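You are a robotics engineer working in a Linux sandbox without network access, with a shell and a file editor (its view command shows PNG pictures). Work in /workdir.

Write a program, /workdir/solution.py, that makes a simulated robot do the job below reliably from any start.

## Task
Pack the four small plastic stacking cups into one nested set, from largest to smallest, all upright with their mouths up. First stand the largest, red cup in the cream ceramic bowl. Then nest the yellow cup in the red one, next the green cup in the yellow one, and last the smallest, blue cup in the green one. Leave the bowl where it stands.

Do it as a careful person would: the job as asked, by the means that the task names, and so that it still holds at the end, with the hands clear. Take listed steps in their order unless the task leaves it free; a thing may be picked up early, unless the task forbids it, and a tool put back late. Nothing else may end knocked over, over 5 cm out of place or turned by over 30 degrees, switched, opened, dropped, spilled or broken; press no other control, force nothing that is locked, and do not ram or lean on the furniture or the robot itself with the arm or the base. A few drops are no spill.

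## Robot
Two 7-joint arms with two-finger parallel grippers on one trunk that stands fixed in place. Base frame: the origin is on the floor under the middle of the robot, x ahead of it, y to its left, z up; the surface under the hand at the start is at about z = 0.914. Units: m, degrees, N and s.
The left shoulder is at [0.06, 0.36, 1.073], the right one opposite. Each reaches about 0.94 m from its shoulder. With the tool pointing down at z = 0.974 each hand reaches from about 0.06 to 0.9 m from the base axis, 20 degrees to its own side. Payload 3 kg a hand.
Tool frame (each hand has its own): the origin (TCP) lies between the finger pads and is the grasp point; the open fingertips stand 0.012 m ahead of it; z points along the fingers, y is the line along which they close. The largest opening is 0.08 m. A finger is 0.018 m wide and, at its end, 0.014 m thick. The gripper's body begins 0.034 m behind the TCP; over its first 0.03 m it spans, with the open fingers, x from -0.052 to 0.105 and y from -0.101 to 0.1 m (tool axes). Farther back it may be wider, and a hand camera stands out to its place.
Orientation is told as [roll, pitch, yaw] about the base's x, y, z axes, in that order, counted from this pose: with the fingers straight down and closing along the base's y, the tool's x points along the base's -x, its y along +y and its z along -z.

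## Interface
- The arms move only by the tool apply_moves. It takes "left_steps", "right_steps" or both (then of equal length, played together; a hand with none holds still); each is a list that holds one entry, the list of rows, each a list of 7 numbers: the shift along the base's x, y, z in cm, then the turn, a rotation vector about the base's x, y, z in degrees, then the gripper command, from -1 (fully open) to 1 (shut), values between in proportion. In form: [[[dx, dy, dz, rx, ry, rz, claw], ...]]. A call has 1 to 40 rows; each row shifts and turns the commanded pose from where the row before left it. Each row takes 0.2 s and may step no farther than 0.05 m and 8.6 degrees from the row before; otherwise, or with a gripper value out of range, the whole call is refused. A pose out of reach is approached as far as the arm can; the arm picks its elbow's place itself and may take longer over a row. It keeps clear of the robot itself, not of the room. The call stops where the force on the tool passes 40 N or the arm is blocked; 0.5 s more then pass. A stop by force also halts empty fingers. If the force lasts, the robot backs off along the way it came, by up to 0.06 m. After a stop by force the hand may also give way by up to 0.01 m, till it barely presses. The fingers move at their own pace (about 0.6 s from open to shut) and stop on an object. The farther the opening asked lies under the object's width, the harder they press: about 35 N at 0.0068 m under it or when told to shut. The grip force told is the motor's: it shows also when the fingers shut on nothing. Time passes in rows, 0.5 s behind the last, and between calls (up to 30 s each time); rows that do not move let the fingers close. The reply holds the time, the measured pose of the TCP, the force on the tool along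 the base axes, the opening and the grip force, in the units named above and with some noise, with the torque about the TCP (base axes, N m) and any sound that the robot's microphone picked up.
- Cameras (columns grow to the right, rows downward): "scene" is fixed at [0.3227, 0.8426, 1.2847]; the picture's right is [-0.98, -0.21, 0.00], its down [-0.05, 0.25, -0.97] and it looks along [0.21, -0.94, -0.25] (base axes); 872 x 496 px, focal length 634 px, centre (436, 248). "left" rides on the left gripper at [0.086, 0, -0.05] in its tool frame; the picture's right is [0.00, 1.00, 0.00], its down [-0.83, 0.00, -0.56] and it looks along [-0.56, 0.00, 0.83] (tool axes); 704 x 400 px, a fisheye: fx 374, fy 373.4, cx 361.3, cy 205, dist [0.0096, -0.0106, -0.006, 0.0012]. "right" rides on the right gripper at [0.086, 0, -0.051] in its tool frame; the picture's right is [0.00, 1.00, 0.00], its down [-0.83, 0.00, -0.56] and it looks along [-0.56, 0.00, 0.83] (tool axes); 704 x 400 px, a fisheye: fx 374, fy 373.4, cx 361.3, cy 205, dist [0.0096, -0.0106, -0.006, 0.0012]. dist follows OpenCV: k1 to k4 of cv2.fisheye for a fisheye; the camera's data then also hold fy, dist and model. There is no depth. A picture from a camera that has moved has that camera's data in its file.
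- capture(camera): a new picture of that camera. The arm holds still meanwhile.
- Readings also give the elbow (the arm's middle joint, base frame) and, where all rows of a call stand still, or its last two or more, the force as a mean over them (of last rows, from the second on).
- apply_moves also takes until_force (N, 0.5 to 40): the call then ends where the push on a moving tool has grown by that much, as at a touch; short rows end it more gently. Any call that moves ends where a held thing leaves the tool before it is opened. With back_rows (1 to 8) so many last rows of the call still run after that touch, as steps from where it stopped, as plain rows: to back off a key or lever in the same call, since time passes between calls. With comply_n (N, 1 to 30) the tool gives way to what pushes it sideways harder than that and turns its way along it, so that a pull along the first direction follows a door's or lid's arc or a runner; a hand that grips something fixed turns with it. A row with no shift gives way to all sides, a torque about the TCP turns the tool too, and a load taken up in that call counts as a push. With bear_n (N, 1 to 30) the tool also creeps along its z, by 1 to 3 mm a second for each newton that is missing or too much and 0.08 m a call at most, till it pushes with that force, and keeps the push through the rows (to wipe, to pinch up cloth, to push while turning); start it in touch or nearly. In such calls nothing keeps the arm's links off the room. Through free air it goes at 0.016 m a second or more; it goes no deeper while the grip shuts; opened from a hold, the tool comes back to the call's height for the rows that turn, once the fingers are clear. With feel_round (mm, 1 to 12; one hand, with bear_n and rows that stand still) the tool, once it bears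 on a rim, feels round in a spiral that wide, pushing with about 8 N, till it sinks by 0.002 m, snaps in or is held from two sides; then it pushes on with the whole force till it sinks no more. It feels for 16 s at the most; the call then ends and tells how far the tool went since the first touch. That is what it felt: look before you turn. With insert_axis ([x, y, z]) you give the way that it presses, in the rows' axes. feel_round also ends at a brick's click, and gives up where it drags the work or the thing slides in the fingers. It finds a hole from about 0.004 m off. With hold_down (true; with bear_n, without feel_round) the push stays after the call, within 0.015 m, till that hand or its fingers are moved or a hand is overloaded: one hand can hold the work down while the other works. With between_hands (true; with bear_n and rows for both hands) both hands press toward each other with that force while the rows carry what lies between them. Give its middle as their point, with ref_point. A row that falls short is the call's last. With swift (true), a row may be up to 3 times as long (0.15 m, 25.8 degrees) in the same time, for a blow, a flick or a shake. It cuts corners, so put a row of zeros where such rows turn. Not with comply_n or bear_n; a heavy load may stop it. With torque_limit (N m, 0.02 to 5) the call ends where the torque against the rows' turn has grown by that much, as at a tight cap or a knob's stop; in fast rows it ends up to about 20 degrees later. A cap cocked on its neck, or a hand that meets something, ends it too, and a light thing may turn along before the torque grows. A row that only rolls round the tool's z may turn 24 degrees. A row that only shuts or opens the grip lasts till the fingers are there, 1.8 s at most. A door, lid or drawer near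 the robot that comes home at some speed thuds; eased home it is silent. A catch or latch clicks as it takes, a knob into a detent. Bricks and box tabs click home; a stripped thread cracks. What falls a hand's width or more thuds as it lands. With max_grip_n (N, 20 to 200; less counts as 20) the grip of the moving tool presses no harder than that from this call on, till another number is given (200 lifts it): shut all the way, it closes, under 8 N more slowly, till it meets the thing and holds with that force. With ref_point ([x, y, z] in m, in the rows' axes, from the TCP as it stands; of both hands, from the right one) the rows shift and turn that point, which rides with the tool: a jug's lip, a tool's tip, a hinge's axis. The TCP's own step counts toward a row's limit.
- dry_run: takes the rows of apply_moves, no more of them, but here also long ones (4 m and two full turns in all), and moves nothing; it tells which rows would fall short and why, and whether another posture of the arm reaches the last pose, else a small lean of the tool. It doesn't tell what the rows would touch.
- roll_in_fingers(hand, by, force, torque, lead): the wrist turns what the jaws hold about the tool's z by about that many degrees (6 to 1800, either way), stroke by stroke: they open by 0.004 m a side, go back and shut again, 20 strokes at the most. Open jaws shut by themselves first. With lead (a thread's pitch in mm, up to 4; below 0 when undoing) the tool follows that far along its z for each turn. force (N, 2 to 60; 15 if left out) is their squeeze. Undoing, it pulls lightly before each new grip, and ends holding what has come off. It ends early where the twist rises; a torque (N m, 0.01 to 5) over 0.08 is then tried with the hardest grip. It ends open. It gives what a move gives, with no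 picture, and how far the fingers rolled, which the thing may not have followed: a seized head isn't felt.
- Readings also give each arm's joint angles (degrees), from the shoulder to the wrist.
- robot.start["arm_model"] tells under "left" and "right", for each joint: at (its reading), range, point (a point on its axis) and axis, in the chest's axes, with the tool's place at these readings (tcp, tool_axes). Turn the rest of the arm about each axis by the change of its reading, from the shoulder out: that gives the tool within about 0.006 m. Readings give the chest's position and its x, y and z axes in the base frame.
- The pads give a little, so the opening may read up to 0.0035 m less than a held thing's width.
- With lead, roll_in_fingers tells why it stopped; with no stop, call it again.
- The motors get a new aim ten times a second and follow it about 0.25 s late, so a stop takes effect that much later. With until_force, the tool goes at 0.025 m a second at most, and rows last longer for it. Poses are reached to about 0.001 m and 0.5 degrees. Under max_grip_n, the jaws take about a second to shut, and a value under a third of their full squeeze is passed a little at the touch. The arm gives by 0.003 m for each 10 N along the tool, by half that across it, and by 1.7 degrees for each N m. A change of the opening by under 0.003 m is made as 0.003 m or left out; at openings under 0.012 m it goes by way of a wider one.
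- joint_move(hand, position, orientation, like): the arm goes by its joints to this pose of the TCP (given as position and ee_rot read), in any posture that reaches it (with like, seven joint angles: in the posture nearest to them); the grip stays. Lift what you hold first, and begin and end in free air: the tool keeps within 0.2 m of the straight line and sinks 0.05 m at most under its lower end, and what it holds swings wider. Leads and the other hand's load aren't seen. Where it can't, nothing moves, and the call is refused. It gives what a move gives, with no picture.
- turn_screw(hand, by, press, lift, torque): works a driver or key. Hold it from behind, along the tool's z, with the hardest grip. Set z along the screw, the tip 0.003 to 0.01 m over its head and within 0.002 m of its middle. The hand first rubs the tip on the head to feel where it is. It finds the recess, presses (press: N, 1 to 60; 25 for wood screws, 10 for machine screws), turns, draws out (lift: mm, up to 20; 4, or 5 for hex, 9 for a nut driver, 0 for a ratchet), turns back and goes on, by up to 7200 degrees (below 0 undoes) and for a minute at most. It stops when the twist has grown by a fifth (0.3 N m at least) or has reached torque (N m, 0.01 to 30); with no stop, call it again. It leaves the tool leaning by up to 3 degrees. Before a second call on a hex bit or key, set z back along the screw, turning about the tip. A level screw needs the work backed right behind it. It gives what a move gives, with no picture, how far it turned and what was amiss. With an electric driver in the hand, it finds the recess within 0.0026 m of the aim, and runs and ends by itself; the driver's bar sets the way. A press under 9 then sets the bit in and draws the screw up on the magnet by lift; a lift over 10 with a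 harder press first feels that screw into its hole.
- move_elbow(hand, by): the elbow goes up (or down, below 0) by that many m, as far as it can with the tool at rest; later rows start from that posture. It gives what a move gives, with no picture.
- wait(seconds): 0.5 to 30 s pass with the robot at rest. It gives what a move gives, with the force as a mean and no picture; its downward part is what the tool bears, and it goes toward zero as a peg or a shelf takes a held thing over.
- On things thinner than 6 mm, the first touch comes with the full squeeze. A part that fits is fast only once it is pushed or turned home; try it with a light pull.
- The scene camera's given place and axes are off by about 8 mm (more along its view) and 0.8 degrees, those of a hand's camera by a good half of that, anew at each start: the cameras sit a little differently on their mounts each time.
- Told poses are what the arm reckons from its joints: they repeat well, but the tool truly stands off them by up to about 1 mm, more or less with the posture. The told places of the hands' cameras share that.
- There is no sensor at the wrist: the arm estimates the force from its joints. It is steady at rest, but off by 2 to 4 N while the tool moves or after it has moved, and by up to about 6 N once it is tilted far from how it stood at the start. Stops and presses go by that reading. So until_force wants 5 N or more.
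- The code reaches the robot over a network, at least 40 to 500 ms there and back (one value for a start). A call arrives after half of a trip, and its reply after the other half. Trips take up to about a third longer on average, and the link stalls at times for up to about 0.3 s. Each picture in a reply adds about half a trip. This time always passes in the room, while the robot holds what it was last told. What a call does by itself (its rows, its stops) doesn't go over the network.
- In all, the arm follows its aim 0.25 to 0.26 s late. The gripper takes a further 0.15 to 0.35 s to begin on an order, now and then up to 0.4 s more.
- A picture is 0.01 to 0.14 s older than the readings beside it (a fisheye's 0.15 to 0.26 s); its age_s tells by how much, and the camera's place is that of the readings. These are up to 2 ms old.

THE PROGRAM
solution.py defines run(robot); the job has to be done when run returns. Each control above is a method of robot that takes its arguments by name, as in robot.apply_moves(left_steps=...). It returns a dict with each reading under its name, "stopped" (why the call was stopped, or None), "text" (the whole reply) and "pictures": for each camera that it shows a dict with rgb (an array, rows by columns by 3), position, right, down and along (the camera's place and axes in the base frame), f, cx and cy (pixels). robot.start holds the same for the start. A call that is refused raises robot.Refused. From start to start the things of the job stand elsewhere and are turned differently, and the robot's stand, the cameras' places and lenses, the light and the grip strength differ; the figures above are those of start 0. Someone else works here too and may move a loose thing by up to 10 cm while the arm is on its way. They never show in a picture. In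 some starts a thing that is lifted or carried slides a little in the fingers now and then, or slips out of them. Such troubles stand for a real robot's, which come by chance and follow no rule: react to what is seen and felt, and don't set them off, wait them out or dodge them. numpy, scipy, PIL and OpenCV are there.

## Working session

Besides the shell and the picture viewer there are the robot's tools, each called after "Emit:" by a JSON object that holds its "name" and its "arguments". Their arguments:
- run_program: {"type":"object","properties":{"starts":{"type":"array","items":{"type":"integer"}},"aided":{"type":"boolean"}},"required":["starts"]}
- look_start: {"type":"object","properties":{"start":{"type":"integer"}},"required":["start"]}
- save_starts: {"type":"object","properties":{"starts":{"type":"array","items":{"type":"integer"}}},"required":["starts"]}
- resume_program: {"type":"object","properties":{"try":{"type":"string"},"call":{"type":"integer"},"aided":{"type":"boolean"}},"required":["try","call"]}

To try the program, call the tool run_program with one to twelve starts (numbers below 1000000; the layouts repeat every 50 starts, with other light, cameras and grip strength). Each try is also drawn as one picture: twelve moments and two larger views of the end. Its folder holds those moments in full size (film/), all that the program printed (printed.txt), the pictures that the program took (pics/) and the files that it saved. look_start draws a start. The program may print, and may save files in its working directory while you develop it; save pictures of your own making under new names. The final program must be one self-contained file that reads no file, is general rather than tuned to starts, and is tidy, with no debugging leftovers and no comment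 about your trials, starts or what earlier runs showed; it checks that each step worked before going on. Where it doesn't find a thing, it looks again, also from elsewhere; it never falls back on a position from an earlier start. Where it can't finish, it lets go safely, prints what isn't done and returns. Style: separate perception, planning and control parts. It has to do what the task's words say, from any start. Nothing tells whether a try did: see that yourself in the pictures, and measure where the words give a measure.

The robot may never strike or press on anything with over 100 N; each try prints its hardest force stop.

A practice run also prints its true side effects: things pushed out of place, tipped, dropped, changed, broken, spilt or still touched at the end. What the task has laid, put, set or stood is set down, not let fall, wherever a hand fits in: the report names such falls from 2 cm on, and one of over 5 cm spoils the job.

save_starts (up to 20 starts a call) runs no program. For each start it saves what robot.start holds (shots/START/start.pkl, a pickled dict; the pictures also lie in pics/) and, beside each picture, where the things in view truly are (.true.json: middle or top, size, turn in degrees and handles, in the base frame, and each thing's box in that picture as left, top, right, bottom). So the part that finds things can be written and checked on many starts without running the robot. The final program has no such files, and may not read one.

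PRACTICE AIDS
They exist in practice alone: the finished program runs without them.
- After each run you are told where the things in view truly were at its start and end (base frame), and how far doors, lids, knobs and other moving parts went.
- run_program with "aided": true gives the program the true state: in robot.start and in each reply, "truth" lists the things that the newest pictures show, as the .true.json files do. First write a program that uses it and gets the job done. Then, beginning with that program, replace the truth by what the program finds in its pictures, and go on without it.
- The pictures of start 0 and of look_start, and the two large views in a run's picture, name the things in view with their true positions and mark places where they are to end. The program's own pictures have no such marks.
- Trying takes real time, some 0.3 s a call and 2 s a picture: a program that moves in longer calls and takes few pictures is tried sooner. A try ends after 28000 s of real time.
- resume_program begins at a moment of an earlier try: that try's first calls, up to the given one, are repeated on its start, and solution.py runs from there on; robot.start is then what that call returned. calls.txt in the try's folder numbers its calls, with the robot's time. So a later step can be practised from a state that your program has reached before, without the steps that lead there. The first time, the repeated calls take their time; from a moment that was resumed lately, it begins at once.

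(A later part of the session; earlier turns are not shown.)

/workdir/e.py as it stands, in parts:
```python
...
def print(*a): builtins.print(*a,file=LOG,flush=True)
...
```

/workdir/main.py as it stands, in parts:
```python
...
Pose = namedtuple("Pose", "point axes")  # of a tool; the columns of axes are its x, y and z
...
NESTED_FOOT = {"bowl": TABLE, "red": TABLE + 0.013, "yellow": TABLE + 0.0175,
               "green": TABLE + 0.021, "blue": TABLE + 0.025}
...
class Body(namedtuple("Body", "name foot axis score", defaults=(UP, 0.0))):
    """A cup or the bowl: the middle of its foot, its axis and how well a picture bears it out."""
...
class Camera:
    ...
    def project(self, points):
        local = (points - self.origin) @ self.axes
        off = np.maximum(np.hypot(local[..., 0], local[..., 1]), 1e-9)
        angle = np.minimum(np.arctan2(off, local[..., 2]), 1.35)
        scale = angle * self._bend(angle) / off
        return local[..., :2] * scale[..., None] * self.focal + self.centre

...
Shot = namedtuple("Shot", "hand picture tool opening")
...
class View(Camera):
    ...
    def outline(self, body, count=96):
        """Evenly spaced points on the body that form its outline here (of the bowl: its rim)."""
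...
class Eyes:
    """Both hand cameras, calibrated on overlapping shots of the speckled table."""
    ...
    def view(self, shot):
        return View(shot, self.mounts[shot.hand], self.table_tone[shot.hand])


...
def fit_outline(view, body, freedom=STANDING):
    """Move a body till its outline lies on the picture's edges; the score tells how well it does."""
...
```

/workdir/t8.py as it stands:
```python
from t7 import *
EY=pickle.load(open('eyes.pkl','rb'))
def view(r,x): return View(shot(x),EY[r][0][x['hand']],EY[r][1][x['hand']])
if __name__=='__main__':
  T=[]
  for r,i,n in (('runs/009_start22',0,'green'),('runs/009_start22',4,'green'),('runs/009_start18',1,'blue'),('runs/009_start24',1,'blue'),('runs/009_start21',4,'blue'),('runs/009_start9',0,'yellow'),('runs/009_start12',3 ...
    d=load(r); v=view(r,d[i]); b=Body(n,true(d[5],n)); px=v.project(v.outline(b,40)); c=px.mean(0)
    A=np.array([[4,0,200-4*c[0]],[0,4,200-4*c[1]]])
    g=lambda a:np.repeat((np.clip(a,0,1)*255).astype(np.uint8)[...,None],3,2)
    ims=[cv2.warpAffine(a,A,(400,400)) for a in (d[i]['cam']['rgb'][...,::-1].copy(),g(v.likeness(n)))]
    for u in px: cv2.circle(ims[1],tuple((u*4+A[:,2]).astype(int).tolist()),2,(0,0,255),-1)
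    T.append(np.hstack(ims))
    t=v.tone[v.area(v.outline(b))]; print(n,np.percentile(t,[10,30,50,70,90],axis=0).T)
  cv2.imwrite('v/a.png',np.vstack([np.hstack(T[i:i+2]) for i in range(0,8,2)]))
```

```bash
cd /workdir && sed -n 305,600p main.py
```

```text
    contours, _ = cv2.findContours(mask, cv2.RETR_EXTERNAL, cv2.CHAIN_APPROX_SIMPLE)
    hulls = sorted((cv2.convexHull(contour) for contour in contours), key=cv2.contourArea, reverse=True)
    return [hull for hull in hulls[:6] if cv2.contourArea(hull) > 150]


def overlap(view, body, hull):
    """How nearly a patch and a body's outline cover the same pixels, from 0 to 1."""
    patch = cv2.fillConvexPoly(np.zeros(view.clear.shape, np.uint8), hull, 1) > 0
    model, clear = view.area(view.outline(body)), view.clear > 0
    return np.sum(patch & model & clear) / max(np.sum((patch | model) & clear), 1)


def within_work_area(point):
    off_the_robot = all(flat_gap(point, shoulder) > 0.24 for shoulder in SHOULDERS.values())
    return off_the_robot and 0.15 < point[0] < 1.1 and abs(point[1]) < 0.75


def find_cups(view, name, level):
    """Everything in a view that has this cup's colour and shape, upright with its foot at this level."""
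    cups = []
    for hull in colour_patches(view, name):
        moments = cv2.moments(hull)
        middle = np.array([moments["m10"], moments["m01"]]) / moments["m00"]
        guess = Body(name, at_height(view.on_level(middle, level + 0.7 * SHAPES[name].height), level))
        if within_work_area(guess.foot) and overlap(view, guess, hull) > 0.3:
            cup = fit_outline(view, guess)
            cups.append(cup._replace(score=cup.score * ramp(overlap(view, cup, hull), 0.5, 0.85)))
    return cups


def find_bowls(view, step=0.002):
    """Places where a sharp circle of the bowl's size, at its rim's height, encloses a pale area."""
    shape = SHAPES["bowl"]
    grid = level_grid(step, TABLE + shape.height)
    pixels = view.project(grid)
    clear = view.faces(grid, 62).astype(np.float32)
    pale = sample(view.likeness("bowl"), pixels)
    shade = sample(view.tone[..., 2] - 2 * view.tone[..., 1], pixels)
    slope = (cv2.Sobel(shade, -1, 0, 1) + 1j * cv2.Sobel(shade, -1, 1, 0)) / 8
    doubled = slope ** 2 / (abs(slope) ** 2 + 0.03 ** 2)
    span = np.arange(-34, 35) * step
    offset = span[:, None] + 1j * span
    disc = (abs(offset) < shape.rim - 0.006).astype(float)
    ring = np.exp(-0.5 * ((abs(offset) - shape.rim + 0.001) / 0.002) ** 2)

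    def mean_under(image, weights, kernel):
        seen = np.maximum(fftconvolve(clear, weights, "same"), 0.5 * weights.sum())
        return fftconvolve(image * clear, kernel, "same").real / seen

    score = (mean_under(pale, disc, disc) ** 2
             * mean_under(doubled, ring, ring * np.exp(-2j * np.angle(offset))))
    bowls = []
    for _ in range(2):
        i, j = np.unravel_index(score.argmax(), score.shape)
        if score[i, j] > 0.1 and within_work_area(grid[i, j]):
            bowl = fit_outline(view, Body("bowl", at_height(grid[i, j], TABLE)))
            bowls.append(bowl._replace(score=bowl.score * ramp(score[i, j], 0.1, 0.45)))
        score[np.linalg.norm(grid - grid[i, j], axis=-1) < shape.rim] = 0
    return bowls


def find_thing(views, name, level=TABLE):
    """The place on which the views agree most, with their scores added up; None without any."""
    seen = [body for view in views
            for body in (find_bowls(view) if name == "bowl" else find_cups(view, name, level))]
    groups = [[other for other in seen if flat_gap(body.foot, other.foot) < 0.025] for body in seen]
    merged = [max(group, key=lambda body: body.score)._replace(score=sum(body.score for body in group))
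              for group in groups]
    return max(merged, key=lambda body: body.score, default=None)


# ---------------------------------------------------------------------------------------------
# Planning
# ---------------------------------------------------------------------------------------------

# The hand points down with its camera on the side away from the shoulder. It leans outward to
# gain reach and swings about the vertical to keep its wide body off the neighbours.
Stance = namedtuple("Stance", "hand lean swing", defaults=(0,))
Route = namedtuple("Route", "cost pick drop goal")  # the stances at both ends, and the cup as it is to end
Hold = namedtuple("Hold", "mouth axis")  # of a held cup, in the tool's frame

FINGERS_DOWN = np.diag([-1.0, 1.0, -1.0])
LEANS = range(0, 45, 4)
SWINGS = (0, 15, -15, 30, 45, 60, 75, 90)
TOUCH_OPENING = {"red": 0.047, "yellow": 0.036, "green": 0.0245, "blue": 0.012}  # fingers meet the wall
EMPTY_HEIGHT = TABLE + 0.131  # an empty hand travels with its TCP at least this high
CARRY_HEIGHT = TABLE + 0.094  # a cup travels with its foot this high
RELAY_COST = 30
HAND_UNDERSIDE = np.array(
    [(x, y, -0.034) for x in (-0.02, 0.02) for y in np.linspace(-0.104, 0.104, 11)]
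    + [(x, y, z) for x, z in ((-0.052, -0.046), (0.06, -0.036), (0.105, -0.036)) for y in (-0.03, 0, 0.03)])


def shifted(pose, shift):
    return Pose(pose.point + shift, pose.axes)


def outward(axes):
    return unit(at_height(axes[:, 0], 0))


def turned_axes(yaw, lean):
    return Rotation.from_euler("yz", [lean, yaw], degrees=True).as_matrix() @ FINGERS_DOWN


def stance_pose(stance, point):
    way = point - SHOULDERS[stance.hand]
    yaw = np.degrees(np.arctan2(way[1], way[0])) + 180 + SIDES[stance.hand] * stance.swing
    return Pose(point, turned_axes(yaw, stance.lean))


def rest_pose(hand):
    return stance_pose(Stance(hand, 10), np.array([0.5, 0.5 * SIDES[hand], TABLE + 0.306]))


def survey_poses(hand):
    """Two quarter turns that bring the camera to the far side, with a look at the table after each."""
    side = SIDES[hand]
    return [Pose(np.array([0.62, 0.27 * side, TABLE + 0.336]), turned_axes(-90 * side, 0)),
            Pose(np.array([0.68, 0.27 * side, TABLE + 0.306]), turned_axes(180, 15))]


def spare_reach(hand, pose):
    """How far the wrist is from its nearest or farthest possible distance to the shoulder."""
    fingers = pose.axes[:, 2]
    way = pose.point - 0.207 * fingers - SHOULDERS[hand]
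    distance = np.hypot(way @ fingers, np.linalg.norm(np.cross(way, fingers)) - 0.088)
    return min(0.7194 - distance, distance - 0.213)


def lookouts(near):
    """Hands and high poses from which to search: first over a last known place, then everywhere."""
    points = [np.array([x, y, TABLE]) for y in (0.15, 0.42, -0.15, -0.42) for x in (0.48, 0.8)]
    if near is not None:
        points = [near] + sorted(points, key=lambda point: flat_gap(point, near))
    for point in points:
        hand = "left" if point[1] > 0 else "right"
        way = at_height(point - SHOULDERS[hand], 0)
        distance = np.clip(np.linalg.norm(way), 0.38, 0.76)
        lean = np.interp(np.linalg.norm(way), [0.4, 0.7, 0.9], [4, 16, 40])
        yield hand, stance_pose(Stance(hand, lean), at_height(SHOULDERS[hand] + distance * unit(way), TABLE + 0.27))


def grip_pose(stance, cup):
    """The fingertips just inside the mouth, where they spread against the wall."""
    axes, lean = stance_pose(stance, cup.foot).axes, np.radians(stance.lean)
    depth = 0.012 - 0.003 * stance.lean / 35
    tips = cup.mouth - depth * UP + 0.4 * (depth + 0.009 * np.sin(lean)) * np.tan(lean) * outward(axes)
    return Pose(tips - 0.012 * axes[:, 2], axes)


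def hover_pose(stance, cup):
    """From here the camera sees the whole of a cup's mouth past the empty fingers."""
    grip = grip_pose(stance, cup)
    back = (0.012 + 0.06 * np.sin(np.radians(stance.lean))) * outward(grip.axes)
    return Pose(at_height(grip.point - back, max(EMPTY_HEIGHT, grip.point[2] + 0.085)), grip.axes)


def carried(cup):
    return cup._replace(foot=at_height(cup.foot, CARRY_HEIGHT))


def peek_pose(stance, goal):
    """From here the camera sees the goal past the held cup."""
    over = grip_pose(stance, carried(goal))
    back = (0.03 + 0.07 * np.sin(np.radians(stance.lean))) * outward(over.axes)
    return shifted(over, 0.02 * UP - back)


def hold_of(cup, tool):
    return Hold((cup.mouth - tool.point) @ tool.axes, cup.axis @ tool.axes)


def held_cup(name, hold, tool):
    axis = tool.axes @ hold.axis
    return Body(name, tool.point + tool.axes @ hold.mouth - SHAPES[name].height * axis, axis)


def placing_pose(stance, hold, goal):
    """The pose that stands a cup upright at the goal, however it sits on the fingers."""
    axes = stance_pose(stance, goal.foot).axes
    axes = Rotation.from_rotvec(np.cross(axes @ hold.axis, UP)).as_matrix() @ axes
    return Pose(goal.mouth - axes @ hold.mouth, axes)


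def seat_gap(pose, goal):
    """How far above its seat a cup must be let go so that the hand stays off the red cup's rim."""
    if goal.foot[2] <= NESTED_FOOT["red"]:
        return 0.0
    lowest = (pose.point + pose.axes @ [-0.02, 0, -0.034])[2]
    return max(0.0, NESTED_FOOT["red"] + SHAPES["red"].height + 0.005 - lowest)


def clearance(pose, obstacles):
    """The least distance from the hand and the forearm to these things, taken as cylinders."""
    wrist = pose.point + pose.axes @ [-0.088, 0, -0.207] - 0.055 * UP
    forearm = wrist + np.outer([0.04, 0, -0.05, -0.1], outward(pose.axes))
    points = np.vstack([pose.point + HAND_UNDERSIDE @ pose.axes.T, forearm])
    return min((np.maximum(np.linalg.norm((points - body.mouth)[:, :2], axis=1) - SHAPES[body.name].rim,
                           points[:, 2] - body.mouth[2]).min() for body in obstacles), default=1.0)


def stance_cost(stance, cup, things):
    """What speaks against holding a cup that stands here in this stance; infinite if it can't be done."""
    grip = grip_pose(stance, cup)
    spare = min(spare_reach(stance.hand, pose) for pose in (grip, grip_pose(stance, carried(cup))))
    neighbours = [body for body in things if body.name != cup.name and flat_gap(body.foot, cup.foot) > 0.03]
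    if spare < -0.004 or clearance(grip, neighbours) < 0.006:
        return np.inf
    return (0.5 * abs(stance.lean - 12) + 0.15 * abs(stance.swing) + 400 * max(0.0, 0.02 - spare)
            + 4000 * seat_gap(grip, cup) + flat_gap(cup.foot, SHOULDERS[stance.hand]))


def best_stance(hand, lean, cup, things):
    return min((stance_cost(Stance(hand, lean, swing), cup, things), Stance(hand, lean, swing)) for swing in SWINGS)


def direct_routes(cup, goal, things):
    """The ways for one hand to carry a cup upright to a goal, best first."""
    routes = []
    for hand in SIDES:
        for lean in LEANS:
            (first, pick), (second, drop) = (best_stance(hand, lean, end, things) for end in (cup, goal))
            if first + second < np.inf:
                routes.append(Route(first + second, pick, drop, goal))
    return sorted(routes, key=lambda route: route.cost)


def has_room(spot, things):
    return all(flat_gap(spot.foot, body.foot) > SHAPES[spot.name].rim + SHAPES[body.name].rim + 0.025
               for body in things if body.name != spot.name)


def relay_spots(cup, things, bare_table, count=8):
    """Free places for a cup, with bare table all round, as near as may be to the middle of both arms' reach."""
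    candidates = level_grid(0.04, TABLE).reshape(-1, 3)
    middle = np.array([0.62, 0, TABLE])
    turn = np.radians(range(0, 360, 60))
    around = 0.095 * np.column_stack([np.cos(turn), np.sin(turn), 0 * turn])
    spots = []
    for point in sorted(candidates, key=lambda point: flat_gap(point, middle))[:150]:
        spot = Body(cup.name, point)
        bare = all(np.any(np.linalg.norm(bare_table - probe, axis=1) < 0.03) for probe in (point, *(point + around)))
        if bare and has_room(spot, things):
            spots.append(spot)
    return spots[:count]


def plan_routes(cup, seat, things, bare_table):
    """Routes that bring a cup to its seat, or to a spot from where it is easier to take on; best first."""
    routes = direct_routes(cup, seat, things)
    if not routes or routes[0].cost > RELAY_COST:
        for spot in relay_spots(cup, things, bare_table):
            there, onward = direct_routes(cup, spot, things), direct_routes(spot, seat, things)
            if there and onward:
                routes.append(there[0]._replace(cost=there[0].cost + onward[0].cost + RELAY_COST / 3))
    return sorted(routes, key=lambda route: route.cost)


def route_poses(route, cup):
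    """The corners of the way that a hand takes along a route."""
    return [hover_pose(route.pick, cup), grip_pose(route.pick, cup), grip_pose(route.pick, carried(cup)),
            peek_pose(route.drop, route.goal), grip_pose(route.drop, carried(route.goal)),
            grip_pose(route.drop, route.goal)]


# ---------------------------------------------------------------------------------------------
# Control
# ---------------------------------------------------------------------------------------------

class Setback(Exception):
    """A step did not work out; the job goes on from what is seen next."""


class DeadEnd(Exception):
    """The job cannot be finished."""


def offset_between(start, end):
    """The shift in metres and the rotation vector in degrees from one pose to another."""
    return end.point - start.point, Rotation.from_matrix(end.axes @ start.axes.T).as_rotvec(degrees=True)


class Arms:
    """Straight moves of the two hands, each checked against the readings."""

    def __init__(self, robot):
        self.robot, self.readings = robot, robot.start
        self.asked_opening = {hand: 0.08 for hand in SIDES}

    def pose(self, hand):
        turn = Rotation.from_euler("xyz", self.readings[hand + "_ee_rot"], degrees=True)
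        return Pose(np.array(self.readings[hand + "_position"], float), turn.as_matrix() @ FINGERS_DOWN)

    def opening(self, hand):
        return self.readings[hand + "_grip_width"]
```

```bash
cd /workdir && ls runs/011_start27 runs/011_start27/pics runs/011_start27/film; cat sh2.py
```

```text
runs/011_start27:
calls.txt
film
film.png
pics
printed.txt
solution.py

runs/011_start27/film:
00_0s.png
01_13s.png
02_30s.png
03_43s.png
04_63s.png
05_77s.png
06_100s.png
07_112s.png
08_133s.png
09_151s.png
10_181s.png
11_202s.png

runs/011_start27/pics:
000_left.json
000_left.png
000_right.json
000_right.png
000_scene.json
000_scene.png
002_left.json
002_left.png
003_right.json
003_right.png
006_left.json
006_left.png
007_right.json
007_right.png
012_left.json
012_left.png
014_left.json
014_left.png
021_left.json
021_left.png
024_left.json
024_left.png
026_left.json
026_left.png
028_left.json
028_left.png
036_left.json
036_left.png
041_right.json
041_right.png
043_right.json
043_right.png
050_right.json
050_right.png
053_right.json
053_right.png
060_right.json
060_right.png
065_left.json
065_left.png
067_left.json
067_left.png
075_left.json
075_left.png
077_left.json
077_left.png
082_left.json
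082_left.png
import sys,glob,cv2,numpy as np,json
fs=sorted(f for f in glob.glob(sys.argv[1]+'/pics/*.png') if 'scene' not in f)
a,b=(int(sys.argv[2]),int(sys.argv[3])) if len(sys.argv)>2 else (0,99)
T=[]
for f in fs[a:b]:
    im=cv2.resize(cv2.imread(f),(440,250),interpolation=cv2.INTER_AREA); j=json.load(open(f[:-4]+'.json'))
    cv2.putText(im,f.split('/')[-1][:-4]+' '+str(np.round(j['position'],3)),(5,18),0,.5,(0,255,255),2); T.append(im)
while len(T)%4: T.append(T[0]*0)
cv2.imwrite('v/a.png',np.vstack([np.hstack(T[i:i+4]) for i in range(0,len(T),4)]))
```

```bash
cd /workdir && python3 -c "
import cv2,numpy as np
fs=['021_left','024_left','026_left','028_left','036_left','075_left','077_left','082_left']
T=[cv2.putText(cv2.imread(f'runs/011_start27/pics/{f}.png'),f,(5,18),0,.6,(0,255,255),2) for f in fs]
cv2.imwrite('v/a.png',np.vstack([np.hstack(T[i:i+2]) for i in range(0,8,2)]))"
```

```text
(no output)
```

View /workdir/v/a.png

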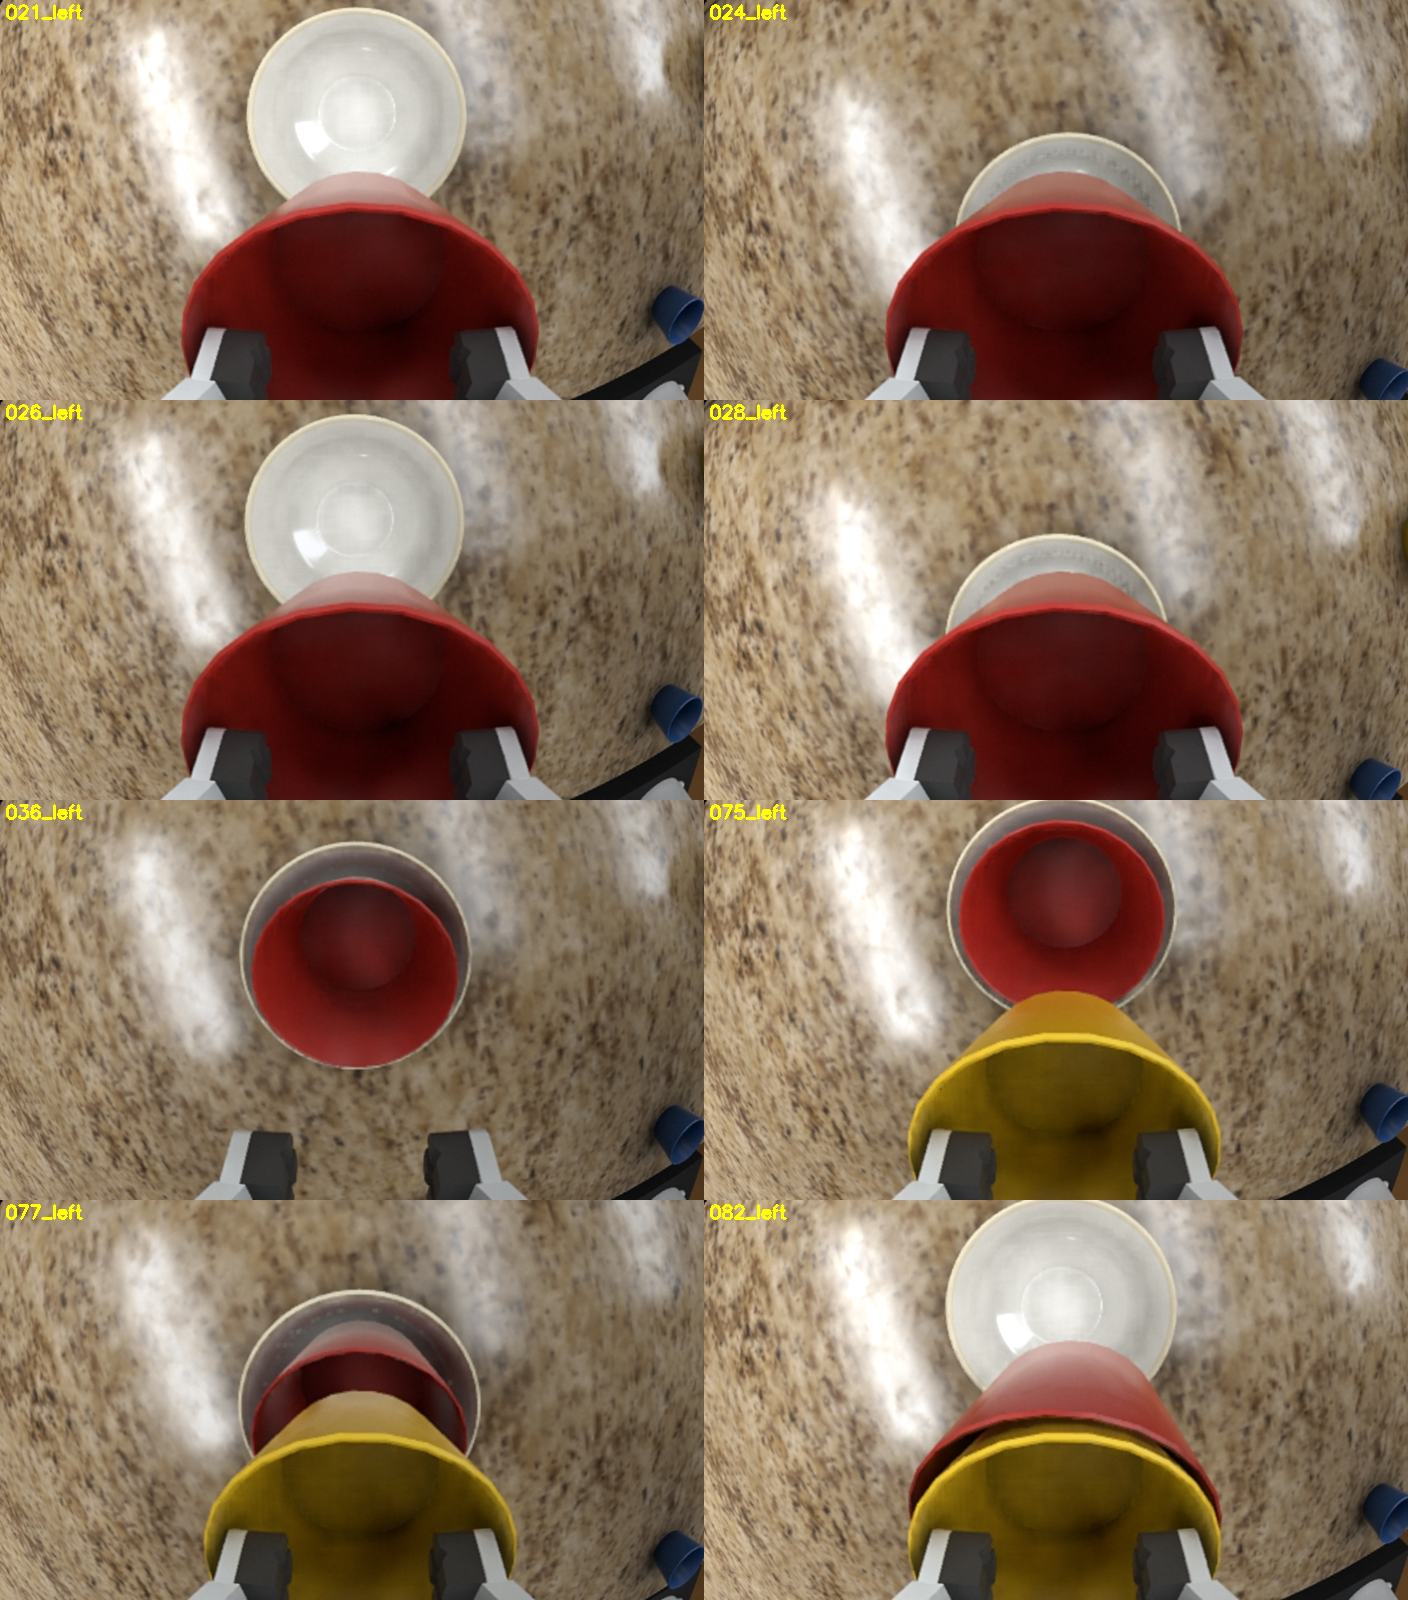

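```bash
cd /workdir && cat > solution.py <<'E'
import numpy as np
def run(robot):
    s=robot.start
    print(s['text'][:1500])
    for cam in ('left','scene'):
        robot.capture(camera=cam)
E
```

```text
(no output)
```

Emit:
{"name": "resume_program", "arguments": {"try": "011_start27", "call": 65}}

```text
start 27: the program ran to its end; ended at 92 s after 2 calls; force stops 0; side effects: stack cup is still touched; picture: runs/012_start27/film.png
truly, at the start (base frame, m): stacking cup middle [0.834, 0.268, 0.948], turned -172.0 degrees; side bowl middle [0.84, 0.103, 0.94], turned 61.0 degrees; stacking cup middle [0.804, -0.251, 0.943], turned 100.0 degrees; stacking cup middle [0.576, 0.132, 0.939], turned 40.0 degrees; stacking cup middle [0.578, -0.151, 0.934], turned -95.0 degrees
truly, at the end (base frame, m): stacking cup middle [0.84, 0.103, 0.962], turned 177.0 degrees; side bowl middle [0.84, 0.103, 0.94], turned 61.0 degrees; stacking cup middle [0.837, 0.104, 0.98], turned 142.0 degrees; stacking cup middle [0.576, 0.132, 0.939], turned 40.0 degrees; stacking cup middle [0.578, -0.151, 0.934], turned -95.0 degrees
truly, parts that move: serving drawer slides from 0 (shut) to 430 (open) mm: 0 at the start, 0 to 0 on the way, 0 at the end; wrap top drawer slides from 0 (shut) to 430 (open) mm: 0 at the start, 0 to 0 on the way, 0 at the end; wrap second drawer slides from 0 (shut) to 430 (open) mm: 0 at the start, 0 to 0 on the way, 0 at the end
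time_s: 91.9
left_position: [0.8352, 0.104, 1.01]
left_ee_rot: [-0.1, 17.0, 161.8]
left_ft_force: [-1.1, -0.8, 2.4]
left_torque: [0.02, -0.01, 0.08]
left_grip_width: 0.0376
left_grip_force: 0.1
left_joint angles: [13.3, 45.6, 7.8, 64.6, -6.9, 53.2, -176.9]
left_elbow: [0.333, 0.2842, 1.236]
right_position: [0.5002, -0.4995, 1.2214]
right_ee_rot: [-0.2, 9.9, 162.5]
right_ft_force: [-0.1, 0.7, 0.3]
right_torque: [-0.37, -0.05, 0.06]
right_grip_width: 0.0238
right_grip_force: 0.1
right_joint angles: [-0.7, -24.8, -13.9, 123.9, -6.6, 70.5, -174.7]
right_elbow: [-0.0, -0.3792, 1.3929]
left joints allow a turn about the tool's z of: [40.0, -310.0]
chest position: [-0.0, -0.0001, 1.0731]
chest axes: [[1.0, 0.0, 0.0], [0.0, 1.0, 0.0], [0.0, 0.0, 1.0]]
stopped in row 7 (left hand): the force on the tool changed by as much as was asked; the commanded pose now lies on the row's line, as far along as the tool got
```

```bash
cd /workdir && ls runs/012_start27/pics runs/012_start27/film && python3 -c "
import cv2,numpy as np,glob
fs=sorted(glob.glob('runs/012_start27/pics/*.png'))
print(fs)
a=cv2.imread([f for f in fs if 'left' in f][-1]); b=cv2.imread([f for f in fs if 'scene' in f][-1])
a=cv2.resize(a,None,fx=872/704,fy=872/704)
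cv2.imwrite('v/a.png',np.vstack([a,b]))"
```

```text
runs/012_start27/film:
00_0s.png
01_6s.png
02_18s.png
03_24s.png
04_36s.png
05_43s.png
06_57s.png
07_63s.png
08_77s.png
09_84s.png
10_92s.png
11_92s.png

runs/012_start27/pics:
081_left.json
081_left.png
082_scene.json
082_scene.png
['runs/012_start27/pics/081_left.png', 'runs/012_start27/pics/082_scene.png']
```

View /workdir/v/a.png

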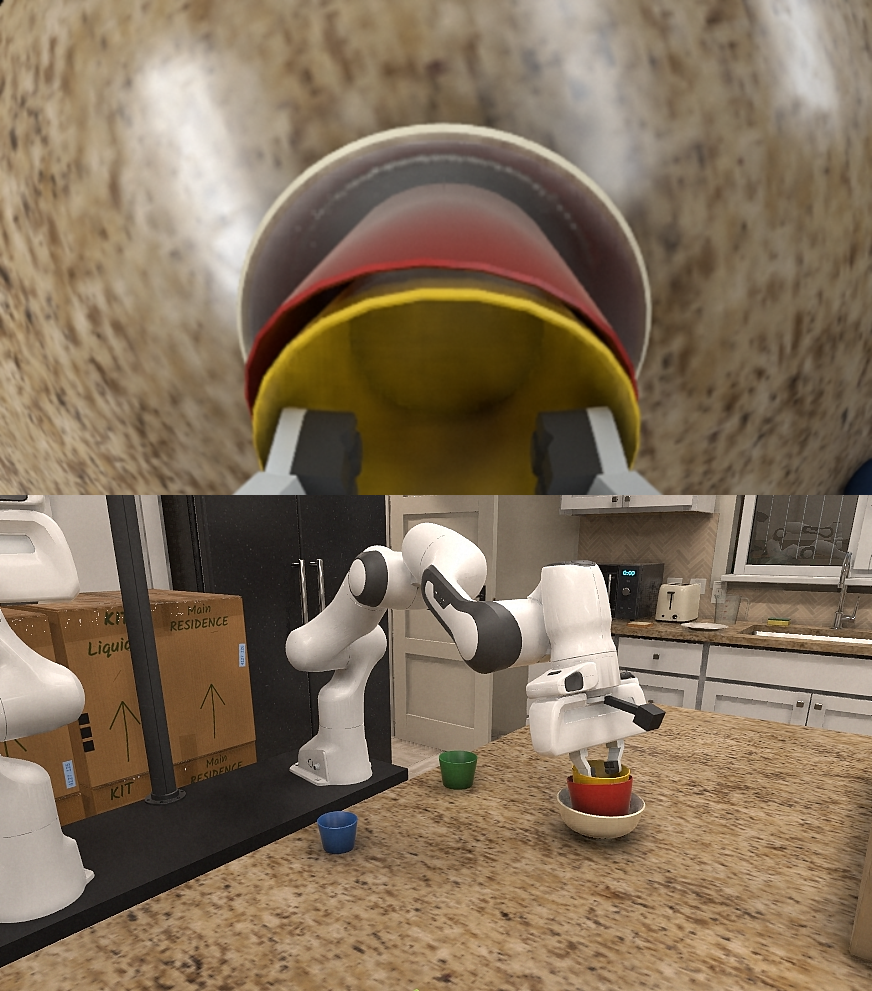

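```bash
cd /workdir && cat > solution.py <<'E'
import numpy as np
def run(robot):
    s=robot.start
    def show(tag,r): print(tag,np.round(r['left_position'],4),r['left_ee_rot'],r['left_ft_force'],r['left_torque'],r['left_grip_width'],r['stopped'])
    g=1-2*0.042/0.08
    r=robot.wait(seconds=0.5); show('start',r)
    z=r['left_position'][2]
    n=int((z-1.022)/0.005)
    r=robot.apply_moves(left_steps=[[[0,0,-100*(z-1.022)/n,0,0,0,g]]*n],until_force=8); show('a',r)
    for k in range(12):
        r=robot.apply_moves(left_steps=[[[0,0,-0.3,0,0,0,g]]]); show(k,r)
        if k in(2,4,6,8): robot.capture(camera='left')
        if r['left_ft_force'][2]>20: break
    robot.capture(camera='left')
E
```

```text
(no output)
```

Emit:
{"name": "resume_program", "arguments": {"try": "011_start27", "call": 64}}

```text
start 27: the program ran to its end; ended at 102 s after 19 calls; force stops 0; side effects: stack cup is still touched; picture: runs/013_start27/film.png
truly, at the start (base frame, m): stacking cup middle [0.834, 0.268, 0.948], turned -172.0 degrees; side bowl middle [0.84, 0.103, 0.94], turned 61.0 degrees; stacking cup middle [0.804, -0.251, 0.943], turned 100.0 degrees; stacking cup middle [0.576, 0.132, 0.939], turned 40.0 degrees; stacking cup middle [0.578, -0.151, 0.934], turned -95.0 degrees
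truly, at the end (base frame, m): stacking cup middle [0.837, 0.104, 0.961], turned -180.0 degrees; side bowl middle [0.837, 0.104, 0.94], turned 60.0 degrees; stacking cup middle [0.836, 0.104, 0.961], turned 141.0 degrees; stacking cup middle [0.576, 0.132, 0.939], turned 40.0 degrees; stacking cup middle [0.578, -0.151, 0.934], turned -95.0 degrees
truly, parts that move: serving drawer slides from 0 (shut) to 430 (open) mm: 0 at the start, 0 to 0 on the way, 0 at the end; wrap top drawer slides from 0 (shut) to 430 (open) mm: 0 at the start, 0 to 0 on the way, 0 at the end; wrap second drawer slides from 0 (shut) to 430 (open) mm: 0 at the start, 0 to 0 on the way, 0 at the end
start [0.8332 0.1049 1.0683] [0.2, 16.1, 161.5] [-2.6, 0.7, -1.2] [-0.07, -0.15, -0.03] 0.0376 None
a [0.8339 0.1044 1.022 ] [0.2, 16.1, 161.5] [-1.5, -0.1, -0.1] [0.02, -0.04, 0.13] 0.0376 None
0 [0.834  0.1044 1.0199] [0.2, 16.1, 161.5] [-1.4, -0.3, -0.7] [0.0, -0.03, 0.23] 0.0376 None
1 [0.8341 0.1041 1.0164] [0.2, 16.1, 161.5] [-1.4, -0.6, -1.0] [0.02, -0.05, 0.29] 0.0376 None
2 [0.8341 0.1043 1.0136] [0.2, 16.1, 161.5] [-1.5, -0.1, -0.6] [-0.04, -0.04, 0.21] 0.0376 None
3 [0.8344 0.1041 1.0109] [0.2, 16.2, 161.5] [-1.6, 0.7, -0.2] [-0.13, -0.08, 0.16] 0.0376 None
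4 [0.8346 0.1043 1.0094] [0.2, 16.5, 161.6] [-1.1, 0.5, 1.7] [-0.15, -0.26, 0.15] 0.0376 None
5 [0.835  0.1043 1.0086] [0.3, 16.8, 161.6] [1.2, 0.1, 4.8] [-0.25, -0.23, 0.15] 0.0376 None
6 [0.8336 0.1042 1.0006] [0.2, 16.2, 161.5] [-1.0, 0.9, -0.8] [-0.04, 0.03, 0.07] 0.0374 None
7 [0.8342 0.1043 0.9986] [0.1, 16.2, 161.5] [0.1, 1.9, -0.9] [-0.15, 0.1, -0.01] 0.0374 None
8 [0.834  0.1043 0.9951] [0.1, 16.1, 161.5] [-1.8, 0.8, -1.5] [-0.02, 0.02, -0.04] 0.0374 None
9 [0.8343 0.1043 0.992 ] [0.1, 16.1, 161.5] [-0.7, 0.6, -0.7] [-0.06, 0.1, -0.11] 0.0374 None
10 [0.8346 0.1043 0.9904] [0.2, 16.2, 161.5] [0.0, 0.5, 1.7] [-0.03, 0.15, -0.07] 0.0376 None
11 [0.8346 0.1042 0.9903] [0.1, 16.2, 161.5] [-0.8, 0.5, 5.6] [0.01, 0.19, -0.07] 0.0376 None
```

```bash
cd /workdir && cp main.py solution.py && cat runs/011_start27/pics/075_left.json && cat > rp.py <<'E'
import glob,json,numpy as np,sys
from PIL import Image
import main as M
CAM=np.array([[0,1,0],[-0.83,0,-0.56],[-0.56,0,0.83]],float)
def shot(f,opening=0.08):
    j=json.load(open(f[:-4]+'.json')); j['rgb']=np.array(Image.open(f).convert('RGB'))
    hand='left' if 'left' in f else 'right'
    told=np.column_stack([j[k] for k in('right','down','along')])
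    a=np.radians(34.0); C=np.array([[0,1,0],[-np.cos(a),0,-np.sin(a)],[-np.sin(a),0,np.cos(a)]]).T
    axes=told@C.T
    return M.Shot(hand,j,M.Pose(np.array(j['position'])-axes@[0.086,0,-0.0505],axes),opening)
def load(run):
    fs=sorted(f for f in glob.glob(run+'/pics/*.png') if 'scene' not in f)
    eyes=M.Eyes([shot(f) for f in fs[:6]])
    return eyes,{f.split('/')[-1][:3]:f for f in fs}
E
python3 - <<'E'
import sys; sys.path.insert(0,'/workdir')
import os; os.chdir('/workdir')
from rp import *
np.set_printoptions(precision=4,suppress=True)
eyes,F=load('runs/011_start27')
print(eyes.mounts)
def fit(k,name,xy,z,op,fr=M.STANDING):
    s=shot(F[k],op); v=eyes.view(s)
    b=M.fit_outline(v,M.Body(name,np.array([*xy,z])),fr)
    print(k,name,'tool',s.tool.point,b.foot,round(b.score,2)); return s,v,b
fit('012','red',(.834,.268),M.TABLE,.027);fit('014','red',(.834,.268),M.TABLE,.027)
fit('021','bowl',(.84,.103),M.TABLE,.048);fit('026','bowl',(.84,.103),M.TABLE,.048)
fit('036','red',(.84,.103),M.NESTED_FOOT['red'],.035);fit('036','red',(.84,.103),M.NESTED_FOOT['red'],.035,M.STACKED)
fit('036','bowl',(.84,.103),M.TABLE,.035)
fit('075','red',(.84,.103),M.NESTED_FOOT['red'],.037);fit('075','bowl',(.84,.103),M.TABLE,.037)
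fit('077','red',(.84,.103),M.NESTED_FOOT['red'],.037);fit('077','bowl',(.84,.103),M.TABLE,.037)
fit('082','bowl',(.84,.103),M.TABLE,.037)
fit('060','yellow',(.59,0),M.TABLE,.024)
fit('065','yellow',(.59,0),M.TABLE,.016);fit('067','yellow',(.59,0),M.TABLE,.016)
for k in ('075','077'): print(k,shot(F[k]).tool.point)
E
```

```text
{"position": [0.8531, 0.0985, 1.16], "right": [-0.3083, -0.9513, 0.0021], "down": [-0.9029, 0.2933, 0.3144], "along": [-0.2998, 0.0952, -0.9493], "f": 374.0, "cx": 361.3, "cy": 205.0, "fy": 373.4, "dist": [0.0096, -0.0106, -0.006, 0.0012], "model": "fisheye", "age_s": 0.19}{'left': array([ 0.0003, -0.0005,  0.0092,  0.0074,  0.0064, -0.0005]), 'right': array([ 0.0031,  0.0016,  0.0092, -0.0053,  0.0002,  0.0042])}
012 red tool [0.8055 0.2737 1.0687] [0.8341 0.2669 0.914 ] 1.0
014 red tool [0.8324 0.2655 1.0087] [0.8327 0.266  0.914 ] 0.95
021 bowl tool [0.7887 0.1177 1.0977] [0.8387 0.1039 0.914 ] 0.58
026 bowl tool [0.7922 0.1154 1.0973] [0.8379 0.1025 0.914 ] 0.57
036 red tool [0.809  0.1115 1.0832] [0.8346 0.1047 0.927 ] 0.56
036 red tool [0.809  0.1115 1.0832] [0.8363 0.1039 0.9188] 0.83
036 bowl tool [0.809  0.1115 1.0832] [0.8389 0.103  0.914 ] 0.0
075 red tool [0.7873 0.1197 1.0881] [0.8357 0.1041 0.927 ] 0.65
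075 bowl tool [0.7873 0.1197 1.0881] [0.8402 0.1019 0.914 ] 0.0
077 red tool [0.8331 0.1036 1.0689] [0.8339 0.1032 0.927 ] 0.31
077 bowl tool [0.8331 0.1036 1.0689] [0.8398 0.1008 0.914 ] 0.0
082 bowl tool [0.7851 0.1181 1.0897] [0.8371 0.105  0.914 ] 0.57
060 yellow tool [ 0.5702 -0.0127  1.0584] [0.5911 0.0008 0.914 ] 0.68
065 yellow tool [0.5651 0.0153 1.0601] [ 0.59  -0.003  0.914] 1.0
067 yellow tool [ 0.5878 -0.0022  0.9999] [ 0.5899 -0.002   0.914 ] 1.0
075 [0.7873 0.1197 1.0881]
077 [0.8331 0.1036 1.0689]
```

```bash
cd /workdir && cat >> rp.py <<'E'
import cv2
def draw(s,v,bodies,scale=1.5):
    im=cv2.resize(np.ascontiguousarray(s.picture['rgb'][...,::-1]),None,fx=scale,fy=scale,interpolation=cv2.INTER_CUBIC)
    for b,c in zip(bodies,[(0,255,0),(255,255,0),(255,0,255),(255,0,0),(0,0,0)]):
        for p in (v.project(v.outline(b))+.5)*scale-.5: cv2.circle(im,tuple(np.round(p).astype(int).tolist()),1,c,-1)
    return im
E
python3 - <<'E'
import sys; sys.path.insert(0,'/workdir')
import os; os.chdir('/workdir')
from rp import *
np.set_printoptions(precision=4,suppress=True)
eyes,F=load('runs/011_start27')
T=[]
for k,op in(('036',.035),('075',.037),('021',.048),('060',.024)):
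    s=shot(F[k],op); v=eyes.view(s)
    bs=[M.Body('red',np.array([.84,.103,.927])),M.Body('bowl',np.array([.84,.103,.914]))]
    if k=='060': bs=[M.Body('yellow',np.array([.59,-.002,.914]))]
    if k=='021': bs=bs[1:]
    T.append(draw(s,v,bs,2)[:600,350:1100])
cv2.imwrite('v/a.png',np.vstack([np.hstack(T[:2]),np.hstack(T[2:])]))
E
```

```text
(no output)
```

View /workdir/v/a.png

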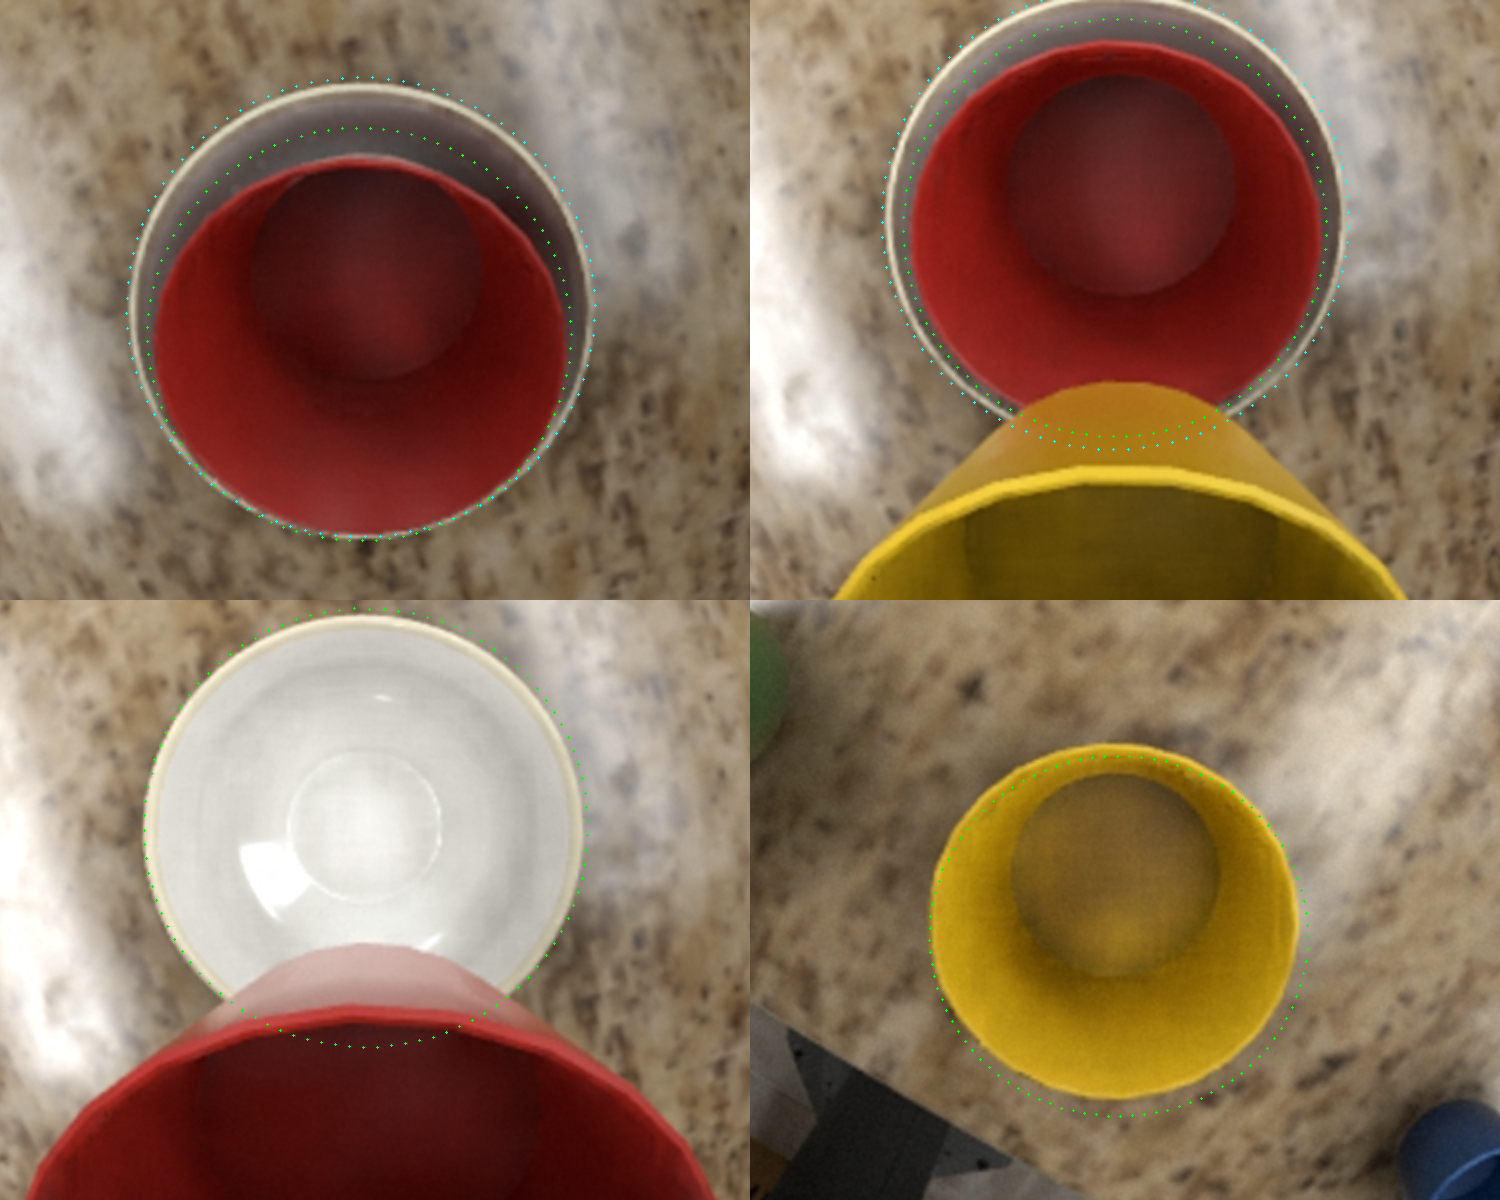

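```bash
cd /workdir && cat ds.py; echo ------; cat t12.py; echo -----; cat t10.py; ls runs | tr '\n' ' '
```

```text
import pickle,glob,re
RUNS=sorted(glob.glob('runs/008_*')+glob.glob('runs/009_*'))
def load(r): return pickle.load(open(r+'/data.pkl','rb'))
------
from main import *; from ds import *
R0=np.diag([-1.,1,-1])
def shot(x): return Shot(x['hand'],x['cam'],Pose(np.array(x['pos']),Rotation.from_euler('xyz',x['rot'],degrees=True).as_matrix()@R0),x['w'])
T=[]
for r in RUNS[:12]:
    d=load(r); E=Eyes([shot(x) for x in d[:6]]); g=level_grid(0.003,TABLE)
    acc=np.zeros(g.shape); n=np.zeros(g.shape[:2])
    for x in d[:6]:
        v=E.view(shot(x)); m=v.faces(g,60); acc+=sample(x['cam']['rgb'],v.project(g))*m[...,None]; n+=m
    im=(acc/np.maximum(n,1)[...,None]).astype(np.uint8)[...,::-1].copy()
    pt=lambda p:(int((p[1]+.8)/.003),int((p[0]-.15)/.003))
    for p in E.bare_table: cv2.circle(im,pt(p),1,(255,255,0),-1)
    th=[Body(k,np.array([*t['centre'][:2],TABLE])) for k,t in d[5]['truth'].items()]
    for s in relay_spots(th[[b.name for b in th].index('green')],th,E.bare_table): cv2.circle(im,pt(s.foot),11,(0,0,255),1)
    T.append(im)
cv2.imwrite('v/a.png',np.vstack([np.hstack(T[i:i+3]) for i in range(0,12,3)]))
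-----
from t8 import *
np.set_printoptions(precision=1,suppress=True,linewidth=200)
rng=np.random.default_rng(0); OUT={}
ORD=['bowl',*CUPS]
def rec(k,r,b,t): 
    OUT.setdefault(k,[]).append((r,np.r_[(b.foot-t)*1e3,(b.mouth-t-UP*SHAPES[b.name].height)[:2]*1e3,b.tilt,b.score*100]))
for r in RUNS:
  d=load(r)
  for x in d[6:]:
    k,n=x['tag'].split(); v=view(r,x); t=true(x,n); j=np.r_[rng.normal(0,0.003,2),0]
    if k in('hover','close','in'): rec(k+' '+n,r,fit_outline(v,Body(n,t+j)),t)
    if k in('lifted','short','over'):
        h=fit_outline(v,Body(n,t+j/3),HELD); rec('held '+k+' '+n,r,h,t)
        if k!='lifted':
            m=ORD[ORD.index(n)-1]; v.hide(h); rec('target '+k+' '+m,r,fit_outline(v,Body(m,true(x,m)+j)),true(x,m))
    if k=='after': rec('after '+n,r,fit_outline(v,Body(n,t+j),STACKED),t)
for k in sorted(OUT):
    a=np.array([o[1] for o in OUT[k]]); w=np.argmin(a[:,-1]); print(k.ljust(20),'med',np.median(a,0),'max',abs(a[:,:-1]).max(0),'scores',np.sort(a[:,-1])[:4].round(),OUT[k][w][0][5:])
003_start2 004_start6 005_start0 006_start0 006_start1 006_start10 006_start11 006_start2 006_start3 006_start4 006_start5 006_start6 006_start7 006_start8 006_start9 007_start12 007_start13 007_start14 007_start15 007_start16 007_start17 007_start18 007_start19 007_start20 007_start21 007_start22 007_start23 008_start13 008_start19 008_start20 009_start12 009_start14 009_start15 009_start16 009_start17 009_start18 009_start21 009_start22 009_start23 009_start24 009_start5 009_start9 010_start0 010_start34 010_start6 011_start1 011_start13 011_start19 011_start2 011_start20 011_start27 011_start3 011_start38 011_start39 011_start4 011_start7 011_start8 012_start27 013_start27 
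```

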